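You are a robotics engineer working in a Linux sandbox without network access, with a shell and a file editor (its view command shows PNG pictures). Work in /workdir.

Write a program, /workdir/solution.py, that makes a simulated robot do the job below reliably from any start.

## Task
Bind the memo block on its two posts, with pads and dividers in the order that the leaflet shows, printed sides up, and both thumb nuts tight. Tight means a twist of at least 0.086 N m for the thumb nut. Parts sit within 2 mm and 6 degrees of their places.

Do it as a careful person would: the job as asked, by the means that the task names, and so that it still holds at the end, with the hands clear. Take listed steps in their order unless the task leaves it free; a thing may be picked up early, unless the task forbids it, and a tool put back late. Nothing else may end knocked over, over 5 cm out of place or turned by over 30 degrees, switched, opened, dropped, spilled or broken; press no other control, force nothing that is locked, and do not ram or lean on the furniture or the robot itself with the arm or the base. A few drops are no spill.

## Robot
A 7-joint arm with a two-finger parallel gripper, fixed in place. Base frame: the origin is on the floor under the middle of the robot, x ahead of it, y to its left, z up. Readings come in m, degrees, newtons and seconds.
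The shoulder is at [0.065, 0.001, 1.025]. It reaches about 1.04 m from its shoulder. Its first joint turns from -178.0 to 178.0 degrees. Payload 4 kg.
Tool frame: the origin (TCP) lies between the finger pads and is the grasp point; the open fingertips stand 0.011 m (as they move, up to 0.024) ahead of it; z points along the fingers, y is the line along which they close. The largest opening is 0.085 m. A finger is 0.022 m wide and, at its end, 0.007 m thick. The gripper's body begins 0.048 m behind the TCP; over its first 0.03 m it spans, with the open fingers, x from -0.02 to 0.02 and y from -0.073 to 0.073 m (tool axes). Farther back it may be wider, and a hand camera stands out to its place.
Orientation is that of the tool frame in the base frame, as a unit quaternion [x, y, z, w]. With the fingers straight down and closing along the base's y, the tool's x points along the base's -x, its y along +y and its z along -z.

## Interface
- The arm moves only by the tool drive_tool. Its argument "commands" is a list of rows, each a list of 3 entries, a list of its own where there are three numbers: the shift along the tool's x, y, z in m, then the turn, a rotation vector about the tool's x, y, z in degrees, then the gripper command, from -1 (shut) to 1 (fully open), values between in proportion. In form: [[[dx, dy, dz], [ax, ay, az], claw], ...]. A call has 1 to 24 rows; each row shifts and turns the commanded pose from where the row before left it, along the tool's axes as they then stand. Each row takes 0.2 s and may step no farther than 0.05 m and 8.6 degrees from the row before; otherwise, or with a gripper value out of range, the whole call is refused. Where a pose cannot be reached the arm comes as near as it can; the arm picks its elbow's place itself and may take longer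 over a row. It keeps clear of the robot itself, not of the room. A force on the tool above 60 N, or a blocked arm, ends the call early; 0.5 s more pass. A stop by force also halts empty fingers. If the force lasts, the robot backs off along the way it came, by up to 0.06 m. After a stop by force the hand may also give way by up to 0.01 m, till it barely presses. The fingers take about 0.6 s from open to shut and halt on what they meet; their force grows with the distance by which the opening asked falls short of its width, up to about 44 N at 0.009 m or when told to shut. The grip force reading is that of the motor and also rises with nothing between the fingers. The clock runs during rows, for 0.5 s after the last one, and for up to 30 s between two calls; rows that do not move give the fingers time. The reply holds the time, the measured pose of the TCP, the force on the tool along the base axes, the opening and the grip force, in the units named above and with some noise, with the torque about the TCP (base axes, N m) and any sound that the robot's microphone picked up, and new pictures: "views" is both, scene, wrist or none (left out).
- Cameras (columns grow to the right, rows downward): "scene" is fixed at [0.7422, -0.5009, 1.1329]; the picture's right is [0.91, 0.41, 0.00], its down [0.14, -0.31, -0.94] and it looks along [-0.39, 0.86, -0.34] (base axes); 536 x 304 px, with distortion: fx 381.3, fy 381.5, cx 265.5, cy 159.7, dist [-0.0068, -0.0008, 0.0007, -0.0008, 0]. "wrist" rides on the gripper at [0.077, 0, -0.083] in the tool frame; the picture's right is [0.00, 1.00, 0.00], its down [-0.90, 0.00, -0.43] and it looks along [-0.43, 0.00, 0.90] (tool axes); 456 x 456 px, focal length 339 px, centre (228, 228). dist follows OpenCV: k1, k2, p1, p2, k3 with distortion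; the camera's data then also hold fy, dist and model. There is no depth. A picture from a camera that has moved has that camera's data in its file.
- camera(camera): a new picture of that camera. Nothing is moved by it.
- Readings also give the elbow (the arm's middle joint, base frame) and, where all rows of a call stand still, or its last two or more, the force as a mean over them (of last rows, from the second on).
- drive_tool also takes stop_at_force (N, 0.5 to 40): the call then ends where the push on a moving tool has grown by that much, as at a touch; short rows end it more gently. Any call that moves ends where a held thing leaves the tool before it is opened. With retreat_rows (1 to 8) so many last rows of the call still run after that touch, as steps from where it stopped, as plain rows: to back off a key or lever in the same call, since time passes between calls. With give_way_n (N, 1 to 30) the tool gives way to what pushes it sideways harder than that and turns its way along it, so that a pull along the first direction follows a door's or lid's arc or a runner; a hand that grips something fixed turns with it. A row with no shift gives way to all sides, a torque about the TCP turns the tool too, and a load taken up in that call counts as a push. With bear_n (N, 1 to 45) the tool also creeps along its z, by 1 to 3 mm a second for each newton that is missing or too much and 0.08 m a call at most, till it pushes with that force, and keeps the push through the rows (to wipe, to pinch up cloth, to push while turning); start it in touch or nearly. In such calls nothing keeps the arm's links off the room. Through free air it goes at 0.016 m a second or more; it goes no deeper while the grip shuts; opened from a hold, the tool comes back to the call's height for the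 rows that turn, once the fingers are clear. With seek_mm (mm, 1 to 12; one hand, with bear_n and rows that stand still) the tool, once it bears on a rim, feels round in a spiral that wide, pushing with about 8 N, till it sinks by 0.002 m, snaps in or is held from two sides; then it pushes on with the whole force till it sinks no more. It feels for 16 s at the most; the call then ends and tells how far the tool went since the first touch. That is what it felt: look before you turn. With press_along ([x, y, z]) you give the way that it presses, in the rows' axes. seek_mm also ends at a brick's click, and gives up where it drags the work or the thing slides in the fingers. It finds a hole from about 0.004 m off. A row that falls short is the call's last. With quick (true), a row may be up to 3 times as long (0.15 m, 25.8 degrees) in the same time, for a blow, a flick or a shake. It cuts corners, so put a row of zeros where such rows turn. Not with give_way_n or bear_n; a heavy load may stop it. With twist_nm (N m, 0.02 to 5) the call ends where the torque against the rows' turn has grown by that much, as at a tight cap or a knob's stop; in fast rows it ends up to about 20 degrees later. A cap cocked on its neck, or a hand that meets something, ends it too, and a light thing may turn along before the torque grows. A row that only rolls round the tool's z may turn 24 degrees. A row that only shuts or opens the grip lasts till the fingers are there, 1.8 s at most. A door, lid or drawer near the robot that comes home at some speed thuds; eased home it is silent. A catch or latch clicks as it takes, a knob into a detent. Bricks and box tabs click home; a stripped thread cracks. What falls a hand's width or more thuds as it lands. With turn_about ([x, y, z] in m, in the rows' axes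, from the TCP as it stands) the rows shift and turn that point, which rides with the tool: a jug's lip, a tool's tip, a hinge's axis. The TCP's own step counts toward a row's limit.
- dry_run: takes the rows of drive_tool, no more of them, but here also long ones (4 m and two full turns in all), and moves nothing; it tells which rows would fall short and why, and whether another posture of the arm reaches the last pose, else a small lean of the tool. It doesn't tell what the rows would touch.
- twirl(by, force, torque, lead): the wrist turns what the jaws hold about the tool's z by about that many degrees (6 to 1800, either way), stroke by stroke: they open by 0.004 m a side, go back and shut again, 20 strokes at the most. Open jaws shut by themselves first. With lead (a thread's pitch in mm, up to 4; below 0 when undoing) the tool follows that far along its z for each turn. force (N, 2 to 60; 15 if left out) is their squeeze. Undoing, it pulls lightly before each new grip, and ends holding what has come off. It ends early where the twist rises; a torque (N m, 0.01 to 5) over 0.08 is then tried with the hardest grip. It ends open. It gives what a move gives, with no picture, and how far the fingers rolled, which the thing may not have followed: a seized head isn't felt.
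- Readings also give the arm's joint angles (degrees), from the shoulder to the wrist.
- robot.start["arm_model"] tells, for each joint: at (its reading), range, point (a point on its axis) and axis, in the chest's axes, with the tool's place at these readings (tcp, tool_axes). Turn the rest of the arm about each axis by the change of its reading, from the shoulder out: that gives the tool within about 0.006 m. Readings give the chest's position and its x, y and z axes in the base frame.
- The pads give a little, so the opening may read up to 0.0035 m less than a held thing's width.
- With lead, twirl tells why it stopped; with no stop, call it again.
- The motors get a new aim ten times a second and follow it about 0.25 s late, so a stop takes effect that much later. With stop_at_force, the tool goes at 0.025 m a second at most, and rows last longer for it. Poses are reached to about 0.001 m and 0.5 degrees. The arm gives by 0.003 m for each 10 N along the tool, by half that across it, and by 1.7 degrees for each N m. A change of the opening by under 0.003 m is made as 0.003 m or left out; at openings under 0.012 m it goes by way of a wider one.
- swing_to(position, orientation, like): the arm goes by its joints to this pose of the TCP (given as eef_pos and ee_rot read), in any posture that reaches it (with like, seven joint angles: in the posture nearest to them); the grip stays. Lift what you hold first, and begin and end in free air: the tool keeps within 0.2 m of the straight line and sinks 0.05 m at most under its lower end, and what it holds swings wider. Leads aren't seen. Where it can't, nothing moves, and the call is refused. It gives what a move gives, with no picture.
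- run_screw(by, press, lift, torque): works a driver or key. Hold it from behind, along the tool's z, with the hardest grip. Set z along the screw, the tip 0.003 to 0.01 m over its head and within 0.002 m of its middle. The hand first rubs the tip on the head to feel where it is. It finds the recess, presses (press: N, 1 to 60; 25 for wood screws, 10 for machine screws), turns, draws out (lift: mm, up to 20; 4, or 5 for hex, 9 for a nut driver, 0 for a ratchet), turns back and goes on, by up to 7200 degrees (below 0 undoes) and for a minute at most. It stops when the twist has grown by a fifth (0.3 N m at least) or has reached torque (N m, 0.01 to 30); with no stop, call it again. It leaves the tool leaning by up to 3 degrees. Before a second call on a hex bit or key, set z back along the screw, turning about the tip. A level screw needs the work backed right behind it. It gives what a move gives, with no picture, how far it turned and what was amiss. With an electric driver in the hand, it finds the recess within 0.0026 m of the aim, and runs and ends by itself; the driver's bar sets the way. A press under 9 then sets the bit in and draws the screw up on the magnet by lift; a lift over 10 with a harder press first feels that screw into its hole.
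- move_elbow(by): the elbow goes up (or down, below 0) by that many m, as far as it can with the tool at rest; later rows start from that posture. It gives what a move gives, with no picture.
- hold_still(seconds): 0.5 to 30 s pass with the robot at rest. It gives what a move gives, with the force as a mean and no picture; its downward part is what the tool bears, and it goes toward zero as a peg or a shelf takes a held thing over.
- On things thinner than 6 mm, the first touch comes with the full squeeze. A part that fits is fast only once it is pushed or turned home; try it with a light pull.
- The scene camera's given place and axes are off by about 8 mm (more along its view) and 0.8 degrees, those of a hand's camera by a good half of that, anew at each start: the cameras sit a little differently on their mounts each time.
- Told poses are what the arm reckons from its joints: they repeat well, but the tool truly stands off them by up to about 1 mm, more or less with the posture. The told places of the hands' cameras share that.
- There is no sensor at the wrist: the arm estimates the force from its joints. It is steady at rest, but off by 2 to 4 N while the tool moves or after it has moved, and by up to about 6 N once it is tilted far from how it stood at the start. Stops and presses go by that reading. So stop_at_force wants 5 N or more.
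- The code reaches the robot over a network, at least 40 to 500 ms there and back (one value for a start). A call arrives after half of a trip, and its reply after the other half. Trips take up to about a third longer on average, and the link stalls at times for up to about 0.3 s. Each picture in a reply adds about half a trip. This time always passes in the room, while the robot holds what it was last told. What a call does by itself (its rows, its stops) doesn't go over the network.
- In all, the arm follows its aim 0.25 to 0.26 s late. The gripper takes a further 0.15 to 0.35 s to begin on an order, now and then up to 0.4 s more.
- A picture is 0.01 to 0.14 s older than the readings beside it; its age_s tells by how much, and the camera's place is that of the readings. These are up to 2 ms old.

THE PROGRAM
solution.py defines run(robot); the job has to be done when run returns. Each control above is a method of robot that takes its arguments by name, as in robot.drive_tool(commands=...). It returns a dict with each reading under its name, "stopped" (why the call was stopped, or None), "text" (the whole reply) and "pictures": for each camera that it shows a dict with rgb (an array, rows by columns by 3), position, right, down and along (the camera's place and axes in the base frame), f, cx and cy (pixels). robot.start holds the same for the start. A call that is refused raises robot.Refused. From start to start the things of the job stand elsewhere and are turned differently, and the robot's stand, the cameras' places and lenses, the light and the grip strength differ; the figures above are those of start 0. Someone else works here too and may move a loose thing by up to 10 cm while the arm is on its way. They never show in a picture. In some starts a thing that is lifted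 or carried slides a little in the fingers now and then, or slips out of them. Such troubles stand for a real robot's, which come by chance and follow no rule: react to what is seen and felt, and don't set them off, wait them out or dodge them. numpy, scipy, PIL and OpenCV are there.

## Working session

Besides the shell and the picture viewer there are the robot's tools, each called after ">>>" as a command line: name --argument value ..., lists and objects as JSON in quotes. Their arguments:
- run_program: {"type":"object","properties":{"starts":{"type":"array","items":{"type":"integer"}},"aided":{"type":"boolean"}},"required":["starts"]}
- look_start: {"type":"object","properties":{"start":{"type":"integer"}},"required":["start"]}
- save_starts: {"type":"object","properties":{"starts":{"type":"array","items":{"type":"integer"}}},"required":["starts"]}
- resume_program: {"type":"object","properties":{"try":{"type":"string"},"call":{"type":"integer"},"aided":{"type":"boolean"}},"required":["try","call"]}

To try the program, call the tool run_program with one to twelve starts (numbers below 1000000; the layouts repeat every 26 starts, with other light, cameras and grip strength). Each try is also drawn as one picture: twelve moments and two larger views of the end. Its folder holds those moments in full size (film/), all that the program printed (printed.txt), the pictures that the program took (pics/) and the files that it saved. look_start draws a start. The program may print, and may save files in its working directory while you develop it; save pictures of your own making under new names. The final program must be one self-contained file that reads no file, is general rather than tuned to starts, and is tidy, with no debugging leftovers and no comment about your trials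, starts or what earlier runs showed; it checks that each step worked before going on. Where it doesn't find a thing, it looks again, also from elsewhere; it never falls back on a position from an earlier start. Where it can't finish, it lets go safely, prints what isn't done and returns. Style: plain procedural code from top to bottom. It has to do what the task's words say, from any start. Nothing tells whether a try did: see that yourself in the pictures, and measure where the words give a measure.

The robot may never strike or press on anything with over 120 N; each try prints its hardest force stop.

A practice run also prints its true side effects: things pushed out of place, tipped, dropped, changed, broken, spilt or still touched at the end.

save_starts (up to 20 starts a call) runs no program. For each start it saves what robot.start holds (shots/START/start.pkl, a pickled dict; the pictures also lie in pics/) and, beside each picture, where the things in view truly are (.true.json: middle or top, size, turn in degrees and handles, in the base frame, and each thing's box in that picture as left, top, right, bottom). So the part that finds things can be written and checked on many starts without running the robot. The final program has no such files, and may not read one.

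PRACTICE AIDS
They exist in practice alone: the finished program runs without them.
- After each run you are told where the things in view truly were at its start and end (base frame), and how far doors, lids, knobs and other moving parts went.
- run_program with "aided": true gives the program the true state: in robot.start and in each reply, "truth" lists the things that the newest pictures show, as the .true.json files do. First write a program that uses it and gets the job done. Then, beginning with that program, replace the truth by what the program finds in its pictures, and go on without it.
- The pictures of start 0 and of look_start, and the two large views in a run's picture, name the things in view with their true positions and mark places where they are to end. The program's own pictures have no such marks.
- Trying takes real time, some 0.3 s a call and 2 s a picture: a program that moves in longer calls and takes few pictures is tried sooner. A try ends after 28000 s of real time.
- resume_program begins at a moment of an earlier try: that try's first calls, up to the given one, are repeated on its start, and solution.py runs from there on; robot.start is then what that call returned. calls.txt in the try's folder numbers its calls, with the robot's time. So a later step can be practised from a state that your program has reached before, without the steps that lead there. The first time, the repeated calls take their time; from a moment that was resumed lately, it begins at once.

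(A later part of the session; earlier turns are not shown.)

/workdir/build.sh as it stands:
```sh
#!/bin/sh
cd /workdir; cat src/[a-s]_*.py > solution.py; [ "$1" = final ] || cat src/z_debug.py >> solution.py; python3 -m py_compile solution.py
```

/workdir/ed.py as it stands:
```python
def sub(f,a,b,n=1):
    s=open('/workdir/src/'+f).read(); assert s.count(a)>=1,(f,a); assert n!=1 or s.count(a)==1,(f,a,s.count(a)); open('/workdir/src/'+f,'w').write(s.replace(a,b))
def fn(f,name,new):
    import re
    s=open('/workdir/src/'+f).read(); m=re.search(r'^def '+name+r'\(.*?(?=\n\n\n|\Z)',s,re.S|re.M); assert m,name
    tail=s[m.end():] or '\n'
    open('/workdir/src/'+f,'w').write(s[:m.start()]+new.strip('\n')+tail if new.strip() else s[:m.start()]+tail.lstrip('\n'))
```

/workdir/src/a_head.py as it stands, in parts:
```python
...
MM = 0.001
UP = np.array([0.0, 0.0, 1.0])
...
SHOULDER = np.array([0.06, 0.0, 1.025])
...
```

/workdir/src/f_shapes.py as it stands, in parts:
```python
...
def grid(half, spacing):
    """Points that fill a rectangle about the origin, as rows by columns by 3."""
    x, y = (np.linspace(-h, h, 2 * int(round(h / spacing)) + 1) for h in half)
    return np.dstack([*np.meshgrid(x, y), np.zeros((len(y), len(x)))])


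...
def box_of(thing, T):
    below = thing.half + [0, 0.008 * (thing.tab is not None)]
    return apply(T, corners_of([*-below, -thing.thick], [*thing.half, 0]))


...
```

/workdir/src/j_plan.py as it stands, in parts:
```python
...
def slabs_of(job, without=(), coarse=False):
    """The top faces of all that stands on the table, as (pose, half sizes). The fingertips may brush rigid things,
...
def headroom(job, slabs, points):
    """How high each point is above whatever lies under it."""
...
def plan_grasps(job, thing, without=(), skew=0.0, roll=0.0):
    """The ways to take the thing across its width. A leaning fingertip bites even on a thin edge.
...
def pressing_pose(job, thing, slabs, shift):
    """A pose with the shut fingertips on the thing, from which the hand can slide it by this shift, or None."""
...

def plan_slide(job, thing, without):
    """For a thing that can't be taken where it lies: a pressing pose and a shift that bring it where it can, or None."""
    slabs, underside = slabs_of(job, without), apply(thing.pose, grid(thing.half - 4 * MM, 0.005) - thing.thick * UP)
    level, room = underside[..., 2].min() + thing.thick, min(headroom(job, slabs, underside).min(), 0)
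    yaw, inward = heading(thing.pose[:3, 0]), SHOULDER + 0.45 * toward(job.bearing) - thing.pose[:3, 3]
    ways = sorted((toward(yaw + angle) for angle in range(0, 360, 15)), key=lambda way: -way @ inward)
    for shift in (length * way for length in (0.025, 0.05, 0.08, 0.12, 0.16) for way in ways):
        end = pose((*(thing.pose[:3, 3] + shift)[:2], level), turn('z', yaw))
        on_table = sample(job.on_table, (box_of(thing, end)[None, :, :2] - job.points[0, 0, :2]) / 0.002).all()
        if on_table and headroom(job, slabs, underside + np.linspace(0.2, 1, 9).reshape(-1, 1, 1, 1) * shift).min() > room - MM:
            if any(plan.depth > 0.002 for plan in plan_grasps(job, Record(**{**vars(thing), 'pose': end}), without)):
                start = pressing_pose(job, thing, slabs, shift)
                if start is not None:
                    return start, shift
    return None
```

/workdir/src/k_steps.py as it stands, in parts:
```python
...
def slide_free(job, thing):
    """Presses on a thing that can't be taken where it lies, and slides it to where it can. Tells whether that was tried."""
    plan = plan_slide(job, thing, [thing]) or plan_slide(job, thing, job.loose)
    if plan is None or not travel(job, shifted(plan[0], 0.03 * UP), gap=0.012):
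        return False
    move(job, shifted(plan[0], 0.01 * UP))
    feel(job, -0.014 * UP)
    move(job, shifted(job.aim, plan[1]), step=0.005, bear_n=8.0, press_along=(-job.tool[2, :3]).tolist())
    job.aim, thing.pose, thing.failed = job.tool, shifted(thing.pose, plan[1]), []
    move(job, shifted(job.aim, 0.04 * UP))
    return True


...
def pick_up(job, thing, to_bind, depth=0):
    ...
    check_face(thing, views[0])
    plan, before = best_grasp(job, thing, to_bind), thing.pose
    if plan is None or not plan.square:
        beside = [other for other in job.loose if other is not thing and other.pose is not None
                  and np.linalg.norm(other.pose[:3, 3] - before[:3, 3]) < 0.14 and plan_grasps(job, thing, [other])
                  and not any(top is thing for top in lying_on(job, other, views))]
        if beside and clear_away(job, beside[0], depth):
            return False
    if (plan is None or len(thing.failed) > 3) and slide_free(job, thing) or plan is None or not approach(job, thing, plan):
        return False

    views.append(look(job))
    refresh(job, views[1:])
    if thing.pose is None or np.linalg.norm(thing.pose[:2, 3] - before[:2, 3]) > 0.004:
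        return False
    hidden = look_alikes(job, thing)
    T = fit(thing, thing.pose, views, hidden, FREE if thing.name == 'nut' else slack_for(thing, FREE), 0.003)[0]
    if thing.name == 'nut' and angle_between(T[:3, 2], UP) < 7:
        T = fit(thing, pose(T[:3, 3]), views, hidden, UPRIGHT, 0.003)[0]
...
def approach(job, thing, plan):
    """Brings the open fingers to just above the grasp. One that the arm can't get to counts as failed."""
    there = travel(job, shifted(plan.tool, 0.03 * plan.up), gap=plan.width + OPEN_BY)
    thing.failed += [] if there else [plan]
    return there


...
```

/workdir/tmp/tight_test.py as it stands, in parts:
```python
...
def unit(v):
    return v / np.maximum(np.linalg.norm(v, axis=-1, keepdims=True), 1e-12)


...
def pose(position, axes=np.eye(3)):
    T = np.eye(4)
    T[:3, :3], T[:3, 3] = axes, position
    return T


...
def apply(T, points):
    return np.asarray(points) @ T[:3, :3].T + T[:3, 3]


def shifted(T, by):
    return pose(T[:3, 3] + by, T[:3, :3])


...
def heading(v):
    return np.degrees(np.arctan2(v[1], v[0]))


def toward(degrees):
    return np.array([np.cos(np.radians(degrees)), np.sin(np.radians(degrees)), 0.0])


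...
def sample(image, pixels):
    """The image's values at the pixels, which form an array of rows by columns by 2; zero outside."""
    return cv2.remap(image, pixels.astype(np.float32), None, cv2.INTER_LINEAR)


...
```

```bash
cd /workdir && grep -v "refit_held\|sighting" runs/034_start116/log.txt | cut -c1-165 | tail -n +91
```

```text
  446 v23  pick_up purple True
  449 v24   best_grasp purple -> None (565.5 479.0 742.6 y155.9 t0.0) sh0.95
  449 v24   slide_free purple
  449 v24    plan_slide purple -> None 
  449 v24    plan_slide purple -> [(560.8 486.1 768.6 y44.1 t14.0) ] (560.8 486.1 768.6 y44.1 t14.0)[-22.81  10.23   0.  ]
  455 v24    feel  -> 3.50m touch z768.2
  460 v24    SHORT clock: 459.7|eef_pos: [0.5387, 0.4964, 0.8015]|ee_rot: [0.921, 0.371, 0.111, -0.047]|contact_force: [-0.2, 0.5, -0.4]|mean force: [-0.26, 0.42, -0
  460 v24   slide_free -> True 
  460 v24  pick_up -> False gap11.9 F0
  460 v24  pick_up purple True
  463 v25   best_grasp purple -> None (555.9 485.0 742.6 y154.4 t0.0) sh0.94
  463 v25   slide_free purple
  463 v25    plan_slide purple -> [(555.7 501.7 768.6 y45.3 t14.0) ] (555.7 501.7 768.6 y45.3 t14.0)[-8.3  23.58  0.  ]
  469 v25    feel  -> 3.00m touch z768.2
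  474 v25    SHORT clock: 473.8|eef_pos: [0.5478, 0.5252, 0.8023]|ee_rot: [0.915, 0.385, 0.113, -0.046]|contact_force: [1.5, 1.2, -0.2]|mean force: [1.59, 1.12, -0.2
  474 v25   slide_free -> True 
  474 v25  pick_up -> False gap11.9 F0
  474 v25  pick_up purple True
  476 v26   best_grasp purple -> plan(spin180 lean46 shift36 depth3.0 cost1.8 roll-95 direct) (555.5 499.4 742.6 y153.1 t0.0) sh0.97
  482 v27   best_grasp purple -> plan(spin180 lean46 shift36 depth3.0 cost1.8 roll-95 direct) (555.6 499.6 742.6 y153.0 t0.0) sh0.97
  492 v27   feel  -> 0.08m  z762.0
  496 v28  pick_up -> True gap52.1 F20
  496 v28  turn_over
  496 v28   toppling_pose purple -> (311.1 576.7 847.7 y-49.1 t66.2) 
  505 v28   feel  -> -0.20m  z847.6
  506 v28   turn_face -> None 
  509 v28  turn_over -> None 
  509 v28  unearth purple
  509 v28   look_for purple
  514 v29   look_for -> True 
  514 v29  unearth -> True 
  514 v29  pick_up purple True
  518 v30   best_grasp purple -> plan(spin0 lean14 shift0 depth5.5 cost0.9 roll71 direct) (309.1 578.3 755.6 y130.9 t0.0) sh1.00
  525 v31   best_grasp purple -> plan(spin0 lean14 shift0 depth5.5 cost0.9 roll71 direct) (309.2 578.3 755.6 y130.9 t0.0) sh0.97
  535 v31   feel  -> -0.59m  z772.3
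  539 v32  pick_up -> True gap52.1 F20
  539 v32  thread_on
  539 v32   hover_over_posts
  547 v33    refit_base  -> True (555.0 415.5 766.6 y-24.5 t0.0)
  550 v34   hover_over_posts -> (556.0 417.1 836.3 y-24.5 t15.6) 
  562 v34   ease_down (556.0 417.1 836.3 y-24.5 t15.6) -> 10.51m of 10.5 miss [-0.34  0.19 -0.39  0.09] F[-0.7, 1.0, 1.3]
  570 v36   is_seated purple -> [True True] flat1.00 free1.00 off0.6 shows1.00 tilt0.6 dz-0.7 base (554.9 415.5 766.6 y-24.3 t0.0)
  570 v36  thread_on -> True 
```

```bash
cd /workdir && python3 - <<'P'
from ed import *
fn('j_plan.py','plan_slide','''
def plan_slide(job, thing, without):
    """For a thing that can't be taken where it lies: a pressing pose and a shift that bring it where it can, or None.
    A leaning thing would not follow the fingers down its slope."""
    slabs, underside = slabs_of(job, without), apply(thing.pose, grid(thing.half - 4 * MM, 0.005) - thing.thick * UP)
    room, inward = min(headroom(job, slabs, underside).min(), 0), SHOULDER + 0.45 * toward(job.bearing) - thing.pose[:3, 3]
    ways = [toward(heading(thing.pose[:3, 0]) + angle) for angle in range(0, 360, 15)]
    ways = sorted((way for way in ways if way @ thing.pose[:3, 2] < 0.1), key=lambda way: -way @ inward)
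    for shift in (length * way for length in (0.03, 0.05, 0.08, 0.12, 0.16) for way in ways):
        end = shifted(thing.pose, shift)
        on_table = sample(job.on_table, (box_of(thing, end)[None, :, :2] - job.points[0, 0, :2]) / 0.002).all()
        if on_table and headroom(job, slabs, underside + np.linspace(0.2, 1, 9).reshape(-1, 1, 1, 1) * shift).min() > room - MM:
            if any(plan.depth > 0.002 for plan in plan_grasps(job, Record(**{**vars(thing), 'pose': end}), without)):
                start = pressing_pose(job, thing, slabs, shift + 0.01 * unit(shift))
                if start is not None:
                    return start, shift + 0.01 * unit(shift)
    return None
''')
sub('k_steps.py',"    if (plan is None or len(thing.failed) > 3) and slide_free(job, thing) or plan is None or not approach(job, thing, plan):\n        return False\n",
"""    stuck = plan is None or len(thing.failed) > (2 if plan.square else 0)
    if stuck and slide_free(job, thing) or plan is None or not approach(job, thing, plan):
        return False
""")
sub('k_steps.py',"job.tool, shifted(thing.pose, plan[1]), []","job.tool, shifted(thing.pose, 0.7 * plan[1]), []")
P
./build.sh
```

```text
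(no output)
```

>>> run_program --starts '[115,117,119,120,121,122,124,125,126,127,128,110]'

```text
start 115: the program ran to its end; ended at 1323 s after 661 calls; force stops 0; side effects: none; picture: runs/035_start115/film.png
truly, at the start (base frame, m): memo block base middle [0.586, 0.048, 0.773], turned -146.0 degrees; blue paper pad middle [0.398, 0.246, 0.757], turned 27.0 degrees; purple tab divider middle [0.622, -0.155, 0.754], turned -91.0 degrees; green paper pad middle [0.419, 0.479, 0.751], turned 94.0 degrees; teal tab divider middle [0.603, 0.236, 0.754], turned -100.0 degrees; yellow paper pad middle [0.433, 0.001, 0.742], turned 60.0 degrees; red tab divider middle [0.421, 0.267, 0.754], turned -100.0 degrees; orange paper pad middle [0.592, 0.217, 0.757], turned 52.0 degrees; white tab divider middle [0.619, -0.305, 0.754], turned -91.0 degrees; pink paper pad middle [0.559, 0.455, 0.754], turned 74.0 degrees; floral memo cover middle [0.574, -0.131, 0.753], turned 29.0 degrees; brass binding strip middle [0.439, -0.301, 0.754], turned -91.0 degrees; thumb nut middle [0.473, -0.408, 0.746], turned 40.0 degrees; thumb nut middle [0.445, -0.102, 0.752], turned -135.0 degrees; cover board middle [0.533, -0.228, 0.746], turned -91.0 degrees; memo block leaflet middle [0.809, 0.008, 0.873], turned -89.0 degrees
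truly, at the end (base frame, m): memo block base middle [0.586, 0.045, 0.773], turned -147.0 degrees; blue paper pad middle [0.587, 0.044, 0.768], turned -147.0 degrees; purple tab divider middle [0.585, 0.046, 0.771], turned -147.0 degrees; green paper pad middle [0.587, 0.044, 0.774], turned -147.0 degrees; teal tab divider middle [0.585, 0.047, 0.777], turned -147.0 degrees; yellow paper pad middle [0.587, 0.044, 0.78], turned -147.0 degrees; red tab divider middle [0.585, 0.047, 0.783], turned -147.0 degrees; orange paper pad middle [0.587, 0.044, 0.786], turned -147.0 degrees; white tab divider middle [0.585, 0.047, 0.789], turned -147.0 degrees; pink paper pad middle [0.587, 0.044, 0.792], turned -148.0 degrees; floral memo cover middle [0.588, 0.043, 0.796], turned -147.0 degrees; brass binding strip middle [0.597, 0.03, 0.798], turned 33.0 degrees; thumb nut middle [0.627, 0.049, 0.806], turned 62.0 degrees; thumb nut middle [0.566, 0.01, 0.806], turned -154.0 degrees; memo block leaflet middle [0.809, 0.008, 0.873], turned -89.0 degrees
stack 11 nuts 2 views 115 cpu 74

start 117: the program ran to its end; ended at 1355 s after 741 calls; force stops 0; side effects: none; picture: runs/035_start117/film.png
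truly, at the start (base frame, m): memo block base middle [0.375, 0.452, 0.773], turned 115.0 degrees; blue paper pad middle [0.209, 0.722, 0.752], turned -108.0 degrees; purple tab divider middle [0.569, 0.326, 0.754], turned -45.0 degrees; green paper pad middle [-0.005, 0.572, 0.753], turned 39.0 degrees; teal tab divider middle [0.229, 0.626, 0.754], turned -48.0 degrees; yellow paper pad middle [0.553, 0.109, 0.756], turned -74.0 degrees; red tab divider middle [0.093, 0.502, 0.754], turned -48.0 degrees; orange paper pad middle [0.124, 0.815, 0.75], turned 29.0 degrees; white tab divider middle [0.675, 0.22, 0.754], turned -45.0 degrees; pink paper pad middle [0.063, 0.677, 0.755], turned -48.0 degrees; floral memo cover middle [0.524, 0.278, 0.752], turned 46.0 degrees; brass binding strip middle [0.548, 0.093, 0.754], turned -45.0 degrees; thumb nut middle [0.448, 0.091, 0.746], turned 103.0 degrees; thumb nut middle [0.279, 0.408, 0.746], turned 98.0 degrees; pad board middle [0.113, 0.622, 0.746], turned -48.0 degrees
truly, at the end (base frame, m): memo block base middle [0.365, 0.446, 0.773], turned 112.0 degrees; blue paper pad middle [0.363, 0.445, 0.768], turned 112.0 degrees; purple tab divider middle [0.367, 0.446, 0.771], turned 112.0 degrees; green paper pad middle [0.363, 0.444, 0.774], turned 112.0 degrees; teal tab divider middle [0.367, 0.447, 0.777], turned 112.0 degrees; yellow paper pad middle [0.364, 0.444, 0.78], turned 112.0 degrees; red tab divider middle [0.368, 0.446, 0.783], turned 112.0 degrees; orange paper pad middle [0.363, 0.444, 0.786], turned 112.0 degrees; white tab divider middle [0.367, 0.446, 0.789], turned 112.0 degrees; pink paper pad middle [0.364, 0.444, 0.792], turned 112.0 degrees; floral memo cover middle [0.363, 0.445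, 0.796], turned 112.0 degrees; brass binding strip middle [0.348, 0.438, 0.798], turned 111.0 degrees; thumb nut middle [0.361, 0.405, 0.806], turned 128.0 degrees; thumb nut middle [0.387, 0.419, 0.804], turned -88.0 degrees
Not done: nut
stack 11 nuts 1 views 137 cpu 101

start 119: the program ran to its end; ended at 1368 s after 697 calls; force stops 0; side effects: none; picture: runs/035_start119/film.png
truly, at the start (base frame, m): memo block base middle [0.37, 0.389, 0.773], turned 14.0 degrees; blue paper pad middle [0.275, 0.303, 0.742], turned 137.0 degrees; purple tab divider middle [0.64, 0.257, 0.754], turned -46.0 degrees; green paper pad middle [0.177, 0.696, 0.755], turned 124.0 degrees; teal tab divider middle [0.326, 0.569, 0.754], turned -44.0 degrees; yellow paper pad middle [0.738, 0.105, 0.754], turned 140.0 degrees; red tab divider middle [0.196, 0.439, 0.754], turned -45.0 degrees; orange paper pad middle [0.282, 0.806, 0.742], turned -140.0 degrees; white tab divider middle [0.745, 0.15, 0.754], turned -46.0 degrees; pink paper pad middle [0.332, 0.664, 0.751], turned 71.0 degrees; floral memo cover middle [0.701, 0.002, 0.75], turned -83.0 degrees; brass binding strip middle [0.617, 0.024, 0.754], turned -46.0 degrees; thumb nut middle [0.481, 0.281, 0.746], turned -110.0 degrees; thumb nut middle [0.42, 0.276, 0.746], turned 163.0 degrees; cover board middle [0.63, 0.142, 0.746], turned -46.0 degrees; memo block leaflet middle [0.607, 0.526, 0.873], turned -45.0 degrees
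truly, at the end (base frame, m): memo block base middle [0.37, 0.39, 0.773], turned 14.0 degrees; blue paper pad middle [0.369, 0.392, 0.768], turned 14.0 degrees; purple tab divider middle [0.37, 0.388, 0.771], turned 14.0 degrees; green paper pad middle [0.37, 0.392, 0.774], turned 14.0 degrees; teal tab divider middle [0.37, 0.388, 0.777], turned 14.0 degrees; yellow paper pad middle [0.369, 0.392, 0.78], turned 14.0 degrees; red tab divider middle [0.371, 0.388, 0.783], turned 14.0 degrees; orange paper pad middle [0.37, 0.392, 0.786], turned 15.0 degrees; white tab divider middle [0.37, 0.388, 0.789], turned 14.0 degrees; pink paper pad middle [0.37, 0.392, 0.792], turned 14.0 degrees; floral memo cover middle [0.37, 0.392, 0.796], turned 14.0 degrees; brass binding strip middle [0.365, 0.409, 0.798], turned 14.0 degrees; thumb nut middle [0.4, 0.417, 0.806], turned -142.0 degrees; thumb nut middle [0.33, 0.4, 0.806], turned 172.0 degrees; memo block leaflet middle [0.607, 0.526, 0.873], turned -45.0 degrees
stack 11 nuts 2 views 120 cpu 78

start 120: the program ran to its end; ended at 1385 s after 727 calls; force stops 0; side effects: none; picture: runs/035_start120/film.png
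truly, at the start (base frame, m): memo block base middle [0.399, 0.408, 0.773], turned -64.0 degrees; blue paper pad middle [0.237, 0.513, 0.755], turned 155.0 degrees; purple tab divider middle [0.618, 0.288, 0.754], turned -49.0 degrees; green paper pad middle [0.073, 0.509, 0.753], turned -2.0 degrees; yellow paper pad middle [0.748, 0.178, 0.757], turned -123.0 degrees; red tab divider middle [0.152, 0.486, 0.754], turned -44.0 degrees; orange paper pad middle [0.29, 0.606, 0.757], turned -42.0 degrees; white tab divider middle [0.716, 0.175, 0.754], turned -49.0 degrees; pink paper pad middle [0.084, 0.701, 0.755], turned 138.0 degrees; floral memo cover middle [0.538, 0.083, 0.755], turned -129.0 degrees; brass binding strip middle [0.58, 0.057, 0.754], turned -49.0 degrees; thumb nut middle [0.647, 0.119, 0.752], turned -91.0 degrees; thumb nut middle [0.512, 0.423, 0.746], turned -5.0 degrees; cover board middle [0.601, 0.174, 0.746], turned -49.0 degrees
truly, at the end (base frame, m): memo block base middle [0.399, 0.408, 0.773], turned -66.0 degrees; blue paper pad middle [0.401, 0.409, 0.768], turned -65.0 degrees; purple tab divider middle [0.398, 0.407, 0.771], turned -66.0 degrees; green paper pad middle [0.4, 0.409, 0.774], turned -66.0 degrees; teal tab divider middle [0.398, 0.407, 0.777], turned -66.0 degrees; yellow paper pad middle [0.401, 0.409, 0.78], turned -67.0 degrees; red tab divider middle [0.398, 0.407, 0.783], turned -66.0 degrees; orange paper pad middle [0.401, 0.409, 0.786], turned -67.0 degrees; white tab divider middle [0.398, 0.408, 0.789], turned -66.0 degrees; pink paper pad middle [0.402, 0.409, 0.792], turned -66.0 degrees; floral memo cover middle [0.401, 0.409, 0.796], turned -66.0 degrees; brass binding strip middle [0.417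, 0.416, 0.798], turned 115.0 degrees; thumb nut middle [0.431, 0.383, 0.806], turned -92.0 degrees; thumb nut middle [0.402, 0.449, 0.806], turned 27.0 degrees
stack 11 nuts 2 views 126 cpu 94

start 121: the program ran to its end; ended at 1310 s after 721 calls; force stops 0; side effects: none; picture: runs/035_start121/film.png
truly, at the start (base frame, m): memo block base middle [0.417, 0.334, 0.773], turned 52.0 degrees; blue paper pad middle [0.219, 0.465, 0.755], turned 176.0 degrees; purple tab divider middle [0.58, 0.269, 0.754], turned -41.0 degrees; green paper pad middle [0.032, 0.584, 0.755], turned -71.0 degrees; teal tab divider middle [0.284, 0.61, 0.754], turned -48.0 degrees; yellow paper pad middle [0.461, 0.101, 0.751], turned -17.0 degrees; red tab divider middle [0.148, 0.487, 0.754], turned -48.0 degrees; orange paper pad middle [0.263, 0.656, 0.757], turned 29.0 degrees; white tab divider middle [0.693, 0.171, 0.754], turned -41.0 degrees; pink paper pad middle [0.247, 0.762, 0.749], turned -128.0 degrees; floral memo cover middle [0.595, 0.051, 0.754], turned 154.0 degrees; brass binding strip middle [0.575, 0.034, 0.754], turned -41.0 degrees; thumb nut middle [0.447, 0.489, 0.746], turned -164.0 degrees; thumb nut middle [0.33, 0.243, 0.746], turned -116.0 degrees; cover board middle [0.579, 0.153, 0.746], turned -41.0 degrees
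truly, at the end (base frame, m): memo block base middle [0.415, 0.334, 0.773], turned 52.0 degrees; blue paper pad middle [0.413, 0.336, 0.768], turned 52.0 degrees; purple tab divider middle [0.416, 0.333, 0.771], turned 52.0 degrees; green paper pad middle [0.413, 0.336, 0.774], turned 52.0 degrees; teal tab divider middle [0.416, 0.333, 0.777], turned 52.0 degrees; yellow paper pad middle [0.412, 0.335, 0.78], turned 52.0 degrees; red tab divider middle [0.416, 0.333, 0.783], turned 52.0 degrees; orange paper pad middle [0.413, 0.335, 0.786], turned 52.0 degrees; white tab divider middle [0.416, 0.333, 0.789], turned 52.0 degrees; pink paper pad middle [0.413, 0.336, 0.792], turned 52.0 degrees; floral memo cover middle [0.413, 0.335, 0.796], turned 52.0 degrees; brass binding strip middle [0.4, 0.345, 0.798], turned 52.0 degrees; thumb nut middle [0.378, 0.318, 0.806], turned 42.0 degrees; thumb nut middle [0.422, 0.374, 0.806], turned -137.0 degrees; memo block leaflet middle [0.567, 0.567, 0.873], turned -45.0 degrees
stack 11 nuts 2 views 126 cpu 92

start 122: the program ran to its end; ended at 1292 s after 664 calls; force stops 0; side effects: none; picture: runs/035_start122/film.png
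truly, at the start (base frame, m): memo block base middle [0.441, 0.471, 0.773], turned -62.0 degrees; blue paper pad middle [0.274, 0.561, 0.753], turned 121.0 degrees; purple tab divider middle [0.594, 0.37, 0.754], turned -49.0 degrees; green paper pad middle [0.017, 0.635, 0.752], turned 120.0 degrees; teal tab divider middle [0.293, 0.675, 0.754], turned -43.0 degrees; yellow paper pad middle [0.402, 0.266, 0.75], turned 179.0 degrees; red tab divider middle [0.167, 0.54, 0.757], turned -43.0 degrees; orange paper pad middle [0.146, 0.516, 0.754], turned -146.0 degrees; white tab divider middle [0.691, 0.255, 0.754], turned -49.0 degrees; pink paper pad middle [0.08, 0.726, 0.755], turned 156.0 degrees; floral memo cover middle [0.684, 0.235, 0.756], turned 53.0 degrees; brass binding strip middle [0.554, 0.139, 0.754], turned -49.0 degrees; thumb nut middle [0.539, 0.084, 0.749], turned 32.0 degrees; thumb nut middle [0.604, 0.038, 0.746], turned -105.0 degrees
truly, at the end (base frame, m): memo block base middle [0.443, 0.471, 0.773], turned -62.0 degrees; blue paper pad middle [0.445, 0.472, 0.768], turned -63.0 degrees; purple tab divider middle [0.441, 0.469, 0.771], turned -62.0 degrees; green paper pad middle [0.444, 0.472, 0.774], turned -63.0 degrees; teal tab divider middle [0.441, 0.47, 0.777], turned -62.0 degrees; yellow paper pad middle [0.445, 0.471, 0.78], turned -62.0 degrees; red tab divider middle [0.441, 0.47, 0.783], turned -62.0 degrees; orange paper pad middle [0.445, 0.472, 0.786], turned -62.0 degrees; white tab divider middle [0.441, 0.47, 0.789], turned -62.0 degrees; pink paper pad middle [0.445, 0.471, 0.792], turned -62.0 degrees; floral memo cover middle [0.445, 0.471, 0.796], turned -62.0 degrees; brass binding strip middle [0.459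, 0.48, 0.798], turned 117.0 degrees; thumb nut middle [0.477, 0.447, 0.806], turned 26.0 degrees; thumb nut middle [0.443, 0.511, 0.806], turned -88.0 degrees
stack 11 nuts 2 views 111 cpu 74

start 124: the program ran to its end; ended at 1450 s after 708 calls; force stops 0; side effects: none; picture: runs/035_start124/film.png
truly, at the start (base frame, m): memo block base middle [0.542, 0.441, 0.773], turned 72.0 degrees; blue paper pad middle [0.424, 0.552, 0.756], turned 110.0 degrees; purple tab divider middle [0.734, 0.278, 0.754], turned -48.0 degrees; green paper pad middle [0.246, 0.514, 0.757], turned 170.0 degrees; teal tab divider middle [0.417, 0.613, 0.754], turned -44.0 degrees; yellow paper pad middle [0.657, 0.05, 0.753], turned -68.0 degrees; red tab divider middle [0.289, 0.481, 0.754], turned -44.0 degrees; orange paper pad middle [0.4, 0.699, 0.753], turned 47.0 degrees; white tab divider middle [0.834, 0.166, 0.754], turned -48.0 degrees; pink paper pad middle [0.355, 0.414, 0.752], turned 154.0 degrees; floral memo cover middle [0.873, 0.127, 0.756], turned 33.0 degrees; brass binding strip middle [0.7, 0.046, 0.754], turned -48.0 degrees; thumb nut middle [0.573, 0.29, 0.746], turned -7.0 degrees; thumb nut middle [0.443, 0.252, 0.746], turned 164.0 degrees; cover board middle [0.718, 0.163, 0.746], turned -48.0 degrees
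truly, at the end (base frame, m): memo block base middle [0.541, 0.44, 0.773], turned 72.0 degrees; blue paper pad middle [0.539, 0.44, 0.768], turned 72.0 degrees; purple tab divider middle [0.543, 0.44, 0.771], turned 73.0 degrees; green paper pad middle [0.539, 0.44, 0.774], turned 72.0 degrees; teal tab divider middle [0.543, 0.44, 0.777], turned 72.0 degrees; yellow paper pad middle [0.539, 0.441, 0.78], turned 72.0 degrees; red tab divider middle [0.542, 0.44, 0.783], turned 72.0 degrees; orange paper pad middle [0.538, 0.441, 0.786], turned 72.0 degrees; white tab divider middle [0.543, 0.44, 0.789], turned 72.0 degrees; pink paper pad middle [0.539, 0.441, 0.792], turned 72.0 degrees; floral memo cover middle [0.539, 0.441, 0.796], turned 72.0 degrees; brass binding strip middle [0.523, 0.446, 0.798], turned 72.0 degrees; thumb nut middle [0.534, 0.48, 0.806], turned -29.0 degrees; thumb nut middle [0.512, 0.412, 0.806], turned 138.0 degrees
stack 11 nuts 2 views 123 cpu 89

start 125: the program ran to its end; ended at 592 s after 324 calls; force stops 0; side effects: none; picture: runs/035_start125/film.png
truly, at the start (base frame, m): memo block base middle [0.409, 0.401, 0.773], turned 117.0 degrees; blue paper pad middle [0.135, 0.448, 0.757], turned -119.0 degrees; purple tab divider middle [0.642, 0.247, 0.754], turned -41.0 degrees; green paper pad middle [0.238, 0.351, 0.751], turned 158.0 degrees; teal tab divider middle [0.304, 0.571, 0.754], turned -45.0 degrees; yellow paper pad middle [0.671, 0.056, 0.755], turned 4.0 degrees; red tab divider middle [0.175, 0.441, 0.754], turned -45.0 degrees; orange paper pad middle [0.313, 0.574, 0.757], turned 131.0 degrees; white tab divider middle [0.755, 0.148, 0.754], turned -41.0 degrees; pink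 paper pad middle [0.009, 0.616, 0.75], turned 171.0 degrees; floral memo cover middle [0.751, 0.247, 0.745], turned -29.0 degrees; brass binding strip middle [0.635, 0.013, 0.754], turned -41.0 degrees; thumb nut middle [0.498, 0.091, 0.752], turned -75.0 degrees; thumb nut middle [0.384, 0.225, 0.746], turned 159.0 degrees; pad board middle [0.189, 0.562, 0.746], turned -45.0 degrees
truly, at the end (base frame, m): memo block base middle [0.409, 0.401, 0.773], turned 117.0 degrees; blue paper pad middle [0.407, 0.4, 0.768], turned 117.0 degrees; purple tab divider middle [0.411, 0.401, 0.771], turned 117.0 degrees; green paper pad middle [0.407, 0.4, 0.774], turned 117.0 degrees; teal tab divider middle [0.304, 0.571, 0.754], turned -45.0 degrees; yellow paper pad middle [0.583, 0.18, 0.755], turned -41.0 degrees; red tab divider middle [0.175, 0.441, 0.754], turned -45.0 degrees; orange paper pad middle [0.313, 0.574, 0.757], turned 131.0 degrees; white tab divider middle [0.755, 0.148, 0.754], turned -41.0 degrees; pink paper pad middle [0.071, 0.549, 0.755], turned -45.0 degrees; floral memo cover middle [0.646, 0.25, 0.754], turned -42.0 degrees; brass binding strip middle [0.636, 0.013, 0.754], turned -41.0 degrees; thumb nut middle [0.498, 0.091, 0.752], turned -75.0 degrees; thumb nut middle [0.384, 0.225, 0.746], turned 159.0 degrees; memo block leaflet middle [0.613, 0.528, 0.873], turned -47.0 degrees
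Not done: teal, yellow, red, orange, white, pink, cover, strip, nut, nut
stack 3 nuts 0 views 90 cpu 117

start 126: the program ran to its end; ended at 1361 s after 675 calls; force stops 0; side effects: none; picture: runs/035_start126/film.png
truly, at the start (base frame, m): memo block base middle [0.4, 0.423, 0.773], turned 66.0 degrees; blue paper pad middle [0.22, 0.466, 0.756], turned -120.0 degrees; purple tab divider middle [0.64, 0.255, 0.754], turned -45.0 degrees; green paper pad middle [0.03, 0.558, 0.753], turned -176.0 degrees; teal tab divider middle [0.326, 0.569, 0.754], turned -45.0 degrees; yellow paper pad middle [0.699, 0.01, 0.751], turned -48.0 degrees; red tab divider middle [0.196, 0.439, 0.754], turned -45.0 degrees; orange paper pad middle [0.325, 0.664, 0.746], turned 125.0 degrees; white tab divider middle [0.746, 0.149, 0.754], turned -45.0 degrees; pink paper pad middle [0.131, 0.71, 0.75], turned -164.0 degrees; floral memo cover middle [0.825, 0.219, 0.744], turned -155.0 degrees; brass binding strip middle [0.619, 0.022, 0.754], turned -45.0 degrees; thumb nut middle [0.613, -0.076, 0.746], turned 138.0 degrees; thumb nut middle [0.385, 0.276, 0.746], turned -109.0 degrees; memo block leaflet middle [0.627, 0.511, 0.873], turned -43.0 degrees; pad board middle [0.211, 0.56, 0.746], turned -45.0 degrees
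truly, at the end (base frame, m): memo block base middle [0.4, 0.424, 0.773], turned 65.0 degrees; blue paper pad middle [0.398, 0.424, 0.768], turned 65.0 degrees; purple tab divider middle [0.402, 0.423, 0.771], turned 66.0 degrees; green paper pad middle [0.399, 0.424, 0.774], turned 65.0 degrees; teal tab divider middle [0.402, 0.423, 0.777], turned 65.0 degrees; yellow paper pad middle [0.399, 0.425, 0.78], turned 66.0 degrees; red tab divider middle [0.402, 0.422, 0.783], turned 66.0 degrees; orange paper pad middle [0.399, 0.425, 0.786], turned 65.0 degrees; white tab divider middle [0.402, 0.422, 0.789], turned 65.0 degrees; pink paper pad middle [0.398, 0.425, 0.792], turned 65.0 degrees; floral memo cover middle [0.398, 0.424, 0.796], turned 65.0 degrees; brass binding strip middle [0.383, 0.432, 0.798], turned 65.0 degrees; thumb nut middle [0.398, 0.464, 0.806], turned 156.0 degrees; thumb nut middle [0.368, 0.399, 0.806], turned -131.0 degrees
stack 11 nuts 2 views 116 cpu 78

start 127: the program ran to its end; ended at 1388 s after 811 calls; force stops 0; side effects: none; picture: runs/035_start127/film.png
truly, at the start (base frame, m): memo block base middle [0.458, 0.396, 0.773], turned 29.0 degrees; blue paper pad middle [0.177, 0.398, 0.752], turned -35.0 degrees; purple tab divider middle [0.656, 0.249, 0.754], turned -46.0 degrees; green paper pad middle [0.347, 0.548, 0.757], turned 154.0 degrees; teal tab divider middle [0.326, 0.57, 0.754], turned -45.0 degrees; yellow paper pad middle [0.767, 0.254, 0.75], turned -179.0 degrees; red tab divider middle [0.196, 0.439, 0.754], turned -45.0 degrees; orange paper pad middle [0.245, 0.695, 0.754], turned -22.0 degrees; white tab divider middle [0.76, 0.141, 0.754], turned -46.0 degrees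; pink paper pad middle [0.115, 0.557, 0.752], turned 24.0 degrees; floral memo cover middle [0.549, 0.242, 0.751], turned -44.0 degrees; brass binding strip middle [0.63, 0.016, 0.754], turned -46.0 degrees; thumb nut middle [0.573, 0.358, 0.746], turned -94.0 degrees; thumb nut middle [0.321, 0.404, 0.746], turned 111.0 degrees; pad board middle [0.211, 0.56, 0.746], turned -45.0 degrees; memo block leaflet middle [0.584, 0.553, 0.873], turned -44.0 degrees
truly, at the end (base frame, m): memo block base middle [0.457, 0.396, 0.773], turned 29.0 degrees; blue paper pad middle [0.455, 0.398, 0.768], turned 29.0 degrees; purple tab divider middle [0.458, 0.394, 0.771], turned 28.0 degrees; green paper pad middle [0.455, 0.398, 0.774], turned 29.0 degrees; teal tab divider middle [0.457, 0.394, 0.777], turned 29.0 degrees; yellow paper pad middle [0.455, 0.398, 0.78], turned 29.0 degrees; red tab divider middle [0.458, 0.394, 0.783], turned 29.0 degrees; orange paper pad middle [0.456, 0.398, 0.786], turned 29.0 degrees; white tab divider middle [0.458, 0.394, 0.789], turned 29.0 degrees; pink paper pad middle [0.456, 0.397, 0.792], turned 29.0 degrees; floral memo cover middle [0.456, 0.397, 0.796], turned 29.0 degrees; brass binding strip middle [0.448, 0.412, 0.798], turned 29.0 degrees; thumb nut middle [0.479, 0.43, 0.806], turned -71.0 degrees; thumb nut middle [0.416, 0.395, 0.806], turned 71.0 degrees
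stack 11 nuts 2 views 134 cpu 83

start 128: the program ran to its end; ended at 1327 s after 732 calls; force stops 0; side effects: none; picture: runs/035_start128/film.png
truly, at the start (base frame, m): memo block base middle [0.409, 0.351, 0.773], turned 64.0 degrees; blue paper pad middle [0.211, 0.375, 0.757], turned 35.0 degrees; purple tab divider middle [0.604, 0.22, 0.754], turned -44.0 degrees; green paper pad middle [0.305, 0.488, 0.757], turned 111.0 degrees; teal tab divider middle [0.283, 0.524, 0.754], turned -45.0 degrees; yellow paper pad middle [0.661, 0.158, 0.757], turned 6.0 degrees; red tab divider middle [0.154, 0.393, 0.754], turned -45.0 degrees; orange paper pad middle [0.267, 0.663, 0.746], turned 15.0 degrees; white tab divider middle [0.711, 0.114, 0.754], turned -45.0 degrees; pink paper pad middle [0.077, 0.616, 0.753], turned 136.0 degrees; floral memo cover middle [0.772, 0.087, 0.755], turned -155.0 degrees; brass binding strip middle [0.583, -0.013, 0.754], turned -45.0 degrees; thumb nut middle [0.284, 0.217, 0.746], turned -58.0 degrees; thumb nut middle [0.532, -0.085, 0.746], turned 61.0 degrees; cover board middle [0.595, 0.105, 0.746], turned -45.0 degrees; memo block leaflet middle [0.556, 0.511, 0.873], turned -46.0 degrees
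truly, at the end (base frame, m): memo block base middle [0.408, 0.352, 0.773], turned 64.0 degrees; blue paper pad middle [0.406, 0.353, 0.768], turned 64.0 degrees; purple tab divider middle [0.411, 0.351, 0.771], turned 64.0 degrees; green paper pad middle [0.406, 0.352, 0.774], turned 64.0 degrees; teal tab divider middle [0.41, 0.352, 0.777], turned 65.0 degrees; yellow paper pad middle [0.407, 0.352, 0.78], turned 64.0 degrees; red tab divider middle [0.41, 0.351, 0.783], turned 64.0 degrees; orange paper pad middle [0.407, 0.353, 0.786], turned 65.0 degrees; white tab divider middle [0.41, 0.351, 0.789], turned 64.0 degrees; pink paper pad middle [0.407, 0.353, 0.792], turned 65.0 degrees; floral memo cover middle [0.407, 0.353, 0.796], turned 65.0 degrees; brass binding strip middle [0.392, 0.361, 0.798], turned 64.0 degrees; thumb nut middle [0.376, 0.328, 0.806], turned -89.0 degrees; thumb nut middle [0.407, 0.393, 0.806], turned 72.0 degrees; memo block leaflet middle [0.556, 0.511, 0.873], turned -46.0 degrees
stack 11 nuts 2 views 127 cpu 95

start 110: the program ran to its end; ended at 1029 s after 729 calls; force stops 0; side effects: none; picture: runs/035_start110/film.png
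truly, at the start (base frame, m): memo block base middle [0.466, 0.306, 0.773], turned 178.0 degrees; blue paper pad middle [0.075, 0.486, 0.746], turned 130.0 degrees; purple tab divider middle [0.715, 0.181, 0.754], turned -47.0 degrees; green paper pad middle [0.2, 0.546, 0.753], turned 69.0 degrees; teal tab divider middle [0.397, 0.499, 0.754], turned -45.0 degrees; yellow paper pad middle [0.646, 0.207, 0.755], turned 30.0 degrees; red tab divider middle [0.267, 0.368, 0.754], turned -45.0 degrees; orange paper pad middle [0.293, 0.607, 0.755], turned -45.0 degrees; white tab divider middle [0.817, 0.071, 0.754], turned -47.0 degrees; pink paper pad middle [0.385, 0.661, 0.742], turned 132.0 degrees; floral memo cover middle [0.851, 0.002, 0.752], turned -162.0 degrees; brass binding strip middle [0.685, -0.052, 0.754], turned -47.0 degrees; thumb nut middle [0.477, 0.153, 0.746], turned -173.0 degrees; thumb nut middle [0.734, -0.048, 0.752], turned -56.0 degrees; pad board middle [0.281, 0.489, 0.746], turned -45.0 degrees
truly, at the end (base frame, m): memo block base middle [0.466, 0.306, 0.773], turned 178.0 degrees; blue paper pad middle [0.466, 0.303, 0.768], turned 178.0 degrees; purple tab divider middle [0.466, 0.308, 0.771], turned 178.0 degrees; green paper pad middle [0.466, 0.304, 0.774], turned 178.0 degrees; teal tab divider middle [0.466, 0.308, 0.777], turned 178.0 degrees; yellow paper pad middle [0.466, 0.304, 0.78], turned 178.0 degrees; red tab divider middle [0.466, 0.308, 0.783], turned 178.0 degrees; orange paper pad middle [0.467, 0.304, 0.786], turned 178.0 degrees; white tab divider middle [0.466, 0.308, 0.789], turned 178.0 degrees; pink paper pad middle [0.467, 0.303, 0.792], turned 177.0 degrees; floral memo cover middle [0.466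, 0.304, 0.795], turned 178.0 degrees; brass binding strip middle [0.465, 0.287, 0.797], turned -2.0 degrees; thumb nut middle [0.477, 0.153, 0.746], turned -173.0 degrees; thumb nut middle [0.734, -0.048, 0.752], turned -56.0 degrees
Not done: strip, nut, nut
stack 10 nuts 0 views 144 cpu 100
```

```bash
cd /workdir; N=14 ./show.sh 117 125 110
```

```text
== runs/035_start117
  103 v13  SHORT stopped in row 6: the held thing left the tool; the commanded pose is now the measured one want (373.5 450.3 834.4 y-65.3 t14.3) at (373.1 449.4 834.7 y-
  103 v13  hover_over_posts -> None
  106 v13  thread_on -> False
  106 v13  unearth blue
  110 v14  look_for -> True
  110 v14  unearth -> True
  208 v26  feel  -> 2.43m touch z773.2
  242 v30  refit_held  -> 3.08m (-5.4 -0.1 19.7 y0.1 t14.7) gap52.0 F18 sh0.36 0.93
  245 v30  SHORT stopped in row 5: the held thing left the tool; the commanded pose is now the measured one want (373.2 450.7 834.9 y115.3 t14.7) at (376.7 448.9 839.3 y1
  245 v30  hover_over_posts -> None
  248 v30  thread_on -> False
  248 v30  unearth purple
  250 v31  look_for -> True
  250 v31  unearth -> True 
..42
== runs/035_start125
    1 v0   SHORT stopped in row 2: the arm was blocked (arm near the robot's body); the commanded pose is now the measured one want (-30.2 459.0 1070.0 y180.0 t0.1) at (-
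  225 v30  unearth teal
  273 v42  look_for -> False
  317 v46  feel  -> 2.56m touch z774.0
  378 v58  look_for -> False
  423 v62  feel  -> 4.97m touch z775.6
  480 v74  look_for -> False
  526 v78  feel  -> 5.39m touch z775.9
  580 v90  look_for -> False
  580 v90  unearth -> False 
..10
== runs/035_start110
  151 v19  refit_held  -> 2.25m (-9.5 -0.1 17.3 y-179.7 t14.2) gap52.0 F18 sh0.34 0.73
  213 v25  unearth green
  216 v26  look_for -> True
  216 v26  unearth -> True
  237 v29  refit_held  -> 2.26m (-32.7 0.2 11.0 y-0.6 t14.4) gap52.0 F18 sh0.47 0.94
  266 v31  ease_down (438.6 305.9 836.3 y176.5 t14.4) -> 6.66m of 10.5 miss [-0.   -0.39  0.02 -0.  ] F[-0.9, -1.5, 6.7]
  441 v55  refit_base  -> False (466.0 304.9 767.0 y178.1 t0.0)
  441 v55  find_base [] -> False (466.0 304.9 767.0 y178.1 t0.0)
  446 v56  look_for_base -> True
  525 v67  is_seated orange -> [False True] flat0.58 free0.59 off1.1 shows0.39 tilt1.4 dz-0.4 base (465.6 305.8 767.0 y178.3 t0.0)
  525 v67  thread_on -> False
  611 v79  feel  -> 2.70m  z773.7
  640 v82  refit_held  -> 2.64m (3.2 -0.1 19.8 y0.0 t14.1) gap52.0 F18 sh0.22 0.90
  749 v93  is_seated pink -> [True True] flat0.66 free0.75 off1.9 shows0.79 tilt7.9 dz3.4 base (465.9 304.6 767.0 y177.8 t0.0) 
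..34
```

```bash
cd /workdir && N=12 ./show.sh 115 119 120 121 122 124 126 127 128 | cut -c1-150
```

```text
== runs/035_start115
   73 v10  best_grasp blue -> plan(spin0 lean14 shift12 depth2.1 cost4.5 roll-9 direct) (398.1 246.0 759.4 y27.4 t1.4) sh0.99
   77 v11  best_grasp blue -> plan(spin0 lean14 shift8 depth2.5 cost4.0 roll-10 direct) (397.8 246.1 757.8 y27.3 t0.0) sh0.85
  162 v21  feel  -> 3.51m touch z775.6
  320 v40  refit_held  -> 3.79m (26.0 -0.1 26.1 y-0.3 t16.6) gap52.0 F19 sh0.47 0.91
  354 v44  refit_held  -> 3.27m (-17.5 0.1 15.9 y179.9 t11.2) gap52.0 F18 sh0.59 0.86
  400 v50  SHORT stopped in row 4: the held thing left the tool; the commanded pose is now the measured one want (521.1 38.3 840.1 y34.0 t14.3) at (44
  400 v50  hover_over_posts -> None
  404 v50  thread_on -> False
  404 v50  unearth yellow
  407 v51  look_for -> True
  407 v51  unearth -> True
  772 v96  refit_held  -> 3.04m (-6.5 0.1 22.0 y-179.9 t14.0) gap13.9 F20 sh0.70 0.91 
..17
== runs/035_start119
  271 v36  feel  -> 4.68m touch z776.0
  567 v71  is_seated white -> [True False] flat0.58 free0.97 off1.1 shows1.00 tilt5.1 dz4.3 base (369.0 388.9 766.8 y14.6 t0.0)
  575 v71  SHORT clock: 574.8|eef_pos: [0.3661, 0.4084, 0.8193]|ee_rot: [0.614, 0.79, 0.001, 0.003]|contact_force: [0.3, -1.4, 8.3]|mean force: [0.25,
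  575 v71  feel  -> 4.80m  z819.1
  577 v71  press_down -> None
  580 v71  SHORT clock: 579.6|eef_pos: [0.3782, 0.3393, 0.8737]|ee_rot: [0.625, 0.77, 0.079, -0.104]|contact_force: [-2.0, 0.5, 0.4]|mean force: [-1.8
  587 v72  is_seated white -> [True False] flat0.60 free0.97 off0.9 shows1.00 tilt5.0 dz4.0 base (369.0 388.9 766.8 y14.6 t0.0)
  587 v72  thread_on -> False
  818 v104 best_grasp nut -> plan(spin60 lean0 shift0 depth9.5 cost4.0 roll6 INDIRECT) (418.6 276.6 753.1 y-11.1 t7.3) sh0.85
  828 v105 refit_held  -> None (-0.2 0.5 14.0 y60.0 t0.3) gap22.6 F16 sh0.90 0.89
  884 v111 ease_down (329.2 397.9 840.4 y55.9 t0.0) -> 8.83m of 10.0 miss [ 0.11 -0.14] F[-1.8, -0.6, 6.7]
 1081 v111 tighten -> 5.81 
..15
== runs/035_start120
  130 v15  refit_held  -> 2.77m (-5.2 -0.1 18.7 y0.0 t13.3) gap52.0 F30 sh0.47 0.88
  138 v16  SHORT stopped in row 6: the held thing left the tool; the commanded pose is now the measured one want (401.4 408.1 835.9 y-64.5 t13.3) at (
  138 v16  hover_over_posts -> None
  141 v16  thread_on -> False
  141 v16  unearth blue
  144 v17  look_for -> True
  144 v17  unearth -> True
  320 v39  unearth teal
  371 v51  look_for -> True
  371 v51  unearth -> True
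  416 v56  feel  -> 6.20m touch z777.4
  447 v60  refit_held  -> 5.54m (-18.0 -0.0 16.5 y180.0 t9.5) gap52.0 F29 sh0.51 0.81 
..20
== runs/035_start121
  179 v24  best_grasp green -> plan(spin180 lean14 shift0 depth5.5 cost4.7 roll11 INDIRECT) (32.4 583.7 756.9 y-70.5 t17.3) sh0.99
  184 v25  best_grasp green -> plan(spin180 lean14 shift0 depth5.5 cost4.7 roll12 INDIRECT) (32.8 583.6 756.7 y-70.4 t16.0) sh0.94
  200 v27  feel  -> 4.39m touch z774.6
  227 v30  SHORT stopped in row 14: the held thing left the tool; the commanded pose is now the measured one want (320.5 359.2 837.1 y51.9 t13.7) at (
  227 v30  hover_over_posts -> None
  230 v30  thread_on -> False
  230 v30  unearth green
  232 v31  look_for -> True
  232 v31  unearth -> True
  259 v34  SHORT stopped in row 20: the held thing left the tool; the commanded pose is now the measured one want (320.4 359.8 839.7 y51.4 t14.3) at (
  259 v34  hover_over_posts -> None
  262 v34  thread_on -> False 
..30
== runs/035_start122
  527 v68  feel  -> 1.41m touch z772.0
  728 v93  refit_held  -> 2.61m (-5.6 0.0 21.4 y-0.1 t14.3) gap14.1 F30 sh0.34 0.94
  805 v102 ease_down (440.5 511.0 839.4 y53.3 t0.0) -> 8.29m of 10.0 miss [-0.01 -0.05] F[3.7, 0.5, 6.1]
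 1012 v102 tighten -> 5.80
 1034 v105 refit_held  -> None (-0.3 -1.0 15.9 y14.8 t0.3) gap23.7 F29 sh0.96 0.98
 1080 v111 ease_down (475.1 447.0 838.5 y47.1 t0.0) -> 7.11m of 10.0 miss [-0.41 -0.38] F[3.2, 3.6, 4.8]
 1084 v111 SHORT clock: 1084.2|eef_pos: [0.4761, 0.4481, 0.8311]|ee_rot: [0.91, -0.415, -0.001, 0.003]|contact_force: [-0.6, -4.9, 5.9]|mean force: [-
 1285 v111 tighten -> 5.86 
..8
== runs/035_start124
  274 v36  refit_held  -> 4.69m (-1.7 -0.0 22.7 y0.1 t26.1) gap52.0 F20 sh0.44 0.93
  277 v36  feel  -> 1.40m touch z778.6
  309 v39  hover_over_posts -> None
  322 v40  thread_on -> False
  584 v69  refit_held  -> 2.45m (-5.8 -0.1 17.0 y0.2 t14.5) gap52.0 F20 sh0.28 0.71
  638 v77  refit_held  -> 2.71m (21.4 0.4 28.3 y0.9 t19.0) gap52.0 F20 sh0.40 0.91
  648 v78  feel  -> 3.01m touch z774.6
  654 v79  best_grasp white -> plan(spin0 lean38 shift0 depth5.5 cost6.1 roll-75 INDIRECT) (836.8 168.7 755.7 y-48.4 t0.0) sh1.00
  660 v80  best_grasp white -> plan(spin0 lean38 shift0 depth5.5 cost6.1 roll-75 INDIRECT) (836.9 168.9 755.6 y-48.5 t0.0) sh1.00
  685 v82  feel  -> 2.85m touch z773.1
  804 v97  best_grasp cover -> plan(spin0 lean14 shift0 depth1.4 cost3.6 roll-70 direct) (598.4 155.3 754.7 y-48.3 t13.9) sh1.00
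  830 v98  unearth cover 
..20
== runs/035_start126
   74 v10  best_grasp blue -> plan(spin180 lean14 shift-12 depth5.5 cost5.1 roll-11 INDIRECT) (220.5 465.6 757.8 y-120.2 t7.0) sh0.97
   79 v11  best_grasp blue -> plan(spin180 lean14 shift-12 depth5.5 cost5.1 roll-11 INDIRECT) (220.4 465.4 757.8 y-120.1 t6.4) sh0.93
   99 v13  feel  -> 4.58m touch z774.8
  527 v65  SHORT stopped in row 17: the held thing left the tool; the commanded pose is now the measured one want (415.4 351.2 836.9 y65.2 t13.9) at (
  527 v65  hover_over_posts -> None
  530 v65  thread_on -> False
  530 v65  unearth white
  533 v66  look_for -> True
  533 v66  unearth -> True
  593 v74  best_grasp pink -> plan(spin180 lean30 shift0 depth5.5 cost5.8 roll-81 INDIRECT) (131.8 710.0 751.7 y-163.9 t10.1) sh0.99
  598 v75  best_grasp pink -> plan(spin180 lean30 shift0 depth5.5 cost5.8 roll-81 INDIRECT) (131.4 709.9 751.6 y-163.9 t9.6) sh0.96
  620 v77  feel  -> 4.85m touch z775.3 
..26
== runs/035_start127
   48 v7   SHORT clock: 47.7|eef_pos: [0.4534, 0.3929, 0.8735]|ee_rot: [0.925, 0.381, 0.002, 0.001]|contact_force: [0.7, -1.1, 1.7]|mean force: [0.73,
   71 v9   feel  -> 6.70m touch z790.5
   97 v10  ODD [101.7, 34.2, 12.7, 124.7, 47.3, 22.8, -172.8] bend 16 roll -129
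   98 v10  ODD [102.8, 34.2, 13.9, 125.6, 48.2, 21.5, -174.2] bend 15 roll -130
  102 v11  ODD [102.8, 34.2, 13.9, 125.6, 48.2, 21.5, -174.2] bend 14 roll -130
  102 v11  ODD [102.3, 33.8, 14.1, 126.0, 48.4, 20.0, -174.3] bend 13 roll -129
  104 v11  ODD [103.3, 37.6, 16.8, 125.5, 50.1, 16.2, -176.3] bend 10 roll -129
  105 v11  ODD [104.5, 37.8, 18.5, 125.8, 48.8, 14.9, -174.6] bend 9 roll -128
  106 v11  ODD [105.0, 37.9, 19.0, 125.8, 47.8, 14.8, -173.7] bend 9 roll -128
  108 v11  ODD [105.7, 38.0, 20.2, 125.7, 45.4, 14.3, -171.3] bend 10 roll -128
  182 v21  feel  -> 4.94m touch z774.4
  212 v24  refit_held  -> 2.92m (-2.3 -0.0 17.4 y0.1 t14.9) gap52.2 F21 sh0.56 0.91 
..30
== runs/035_start128
  160 v21  feel  -> 6.49m touch z777.7
  193 v25  SHORT stopped in row 6: the held thing left the tool; the commanded pose is now the measured one want (407.3 352.7 832.0 y63.9 t13.9) at (4
  193 v25  hover_over_posts -> None
  196 v25  thread_on -> False
  196 v25  unearth purple
  198 v26  look_for -> True
  198 v26  unearth -> True
  221 v29  refit_held  -> 9.40m (-17.7 -0.1 18.0 y0.4 t3.4) gap52.0 F21 sh0.15 0.91
  222 v29  SHORT stopped in row 2: the held thing left the tool; the commanded pose is now the measured one want (415.1 299.6 837.9 y64.2 t3.4) at (42
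  222 v29  hover_over_posts -> None
  225 v29  thread_on -> False
  225 v29  unearth purple 
..33
```

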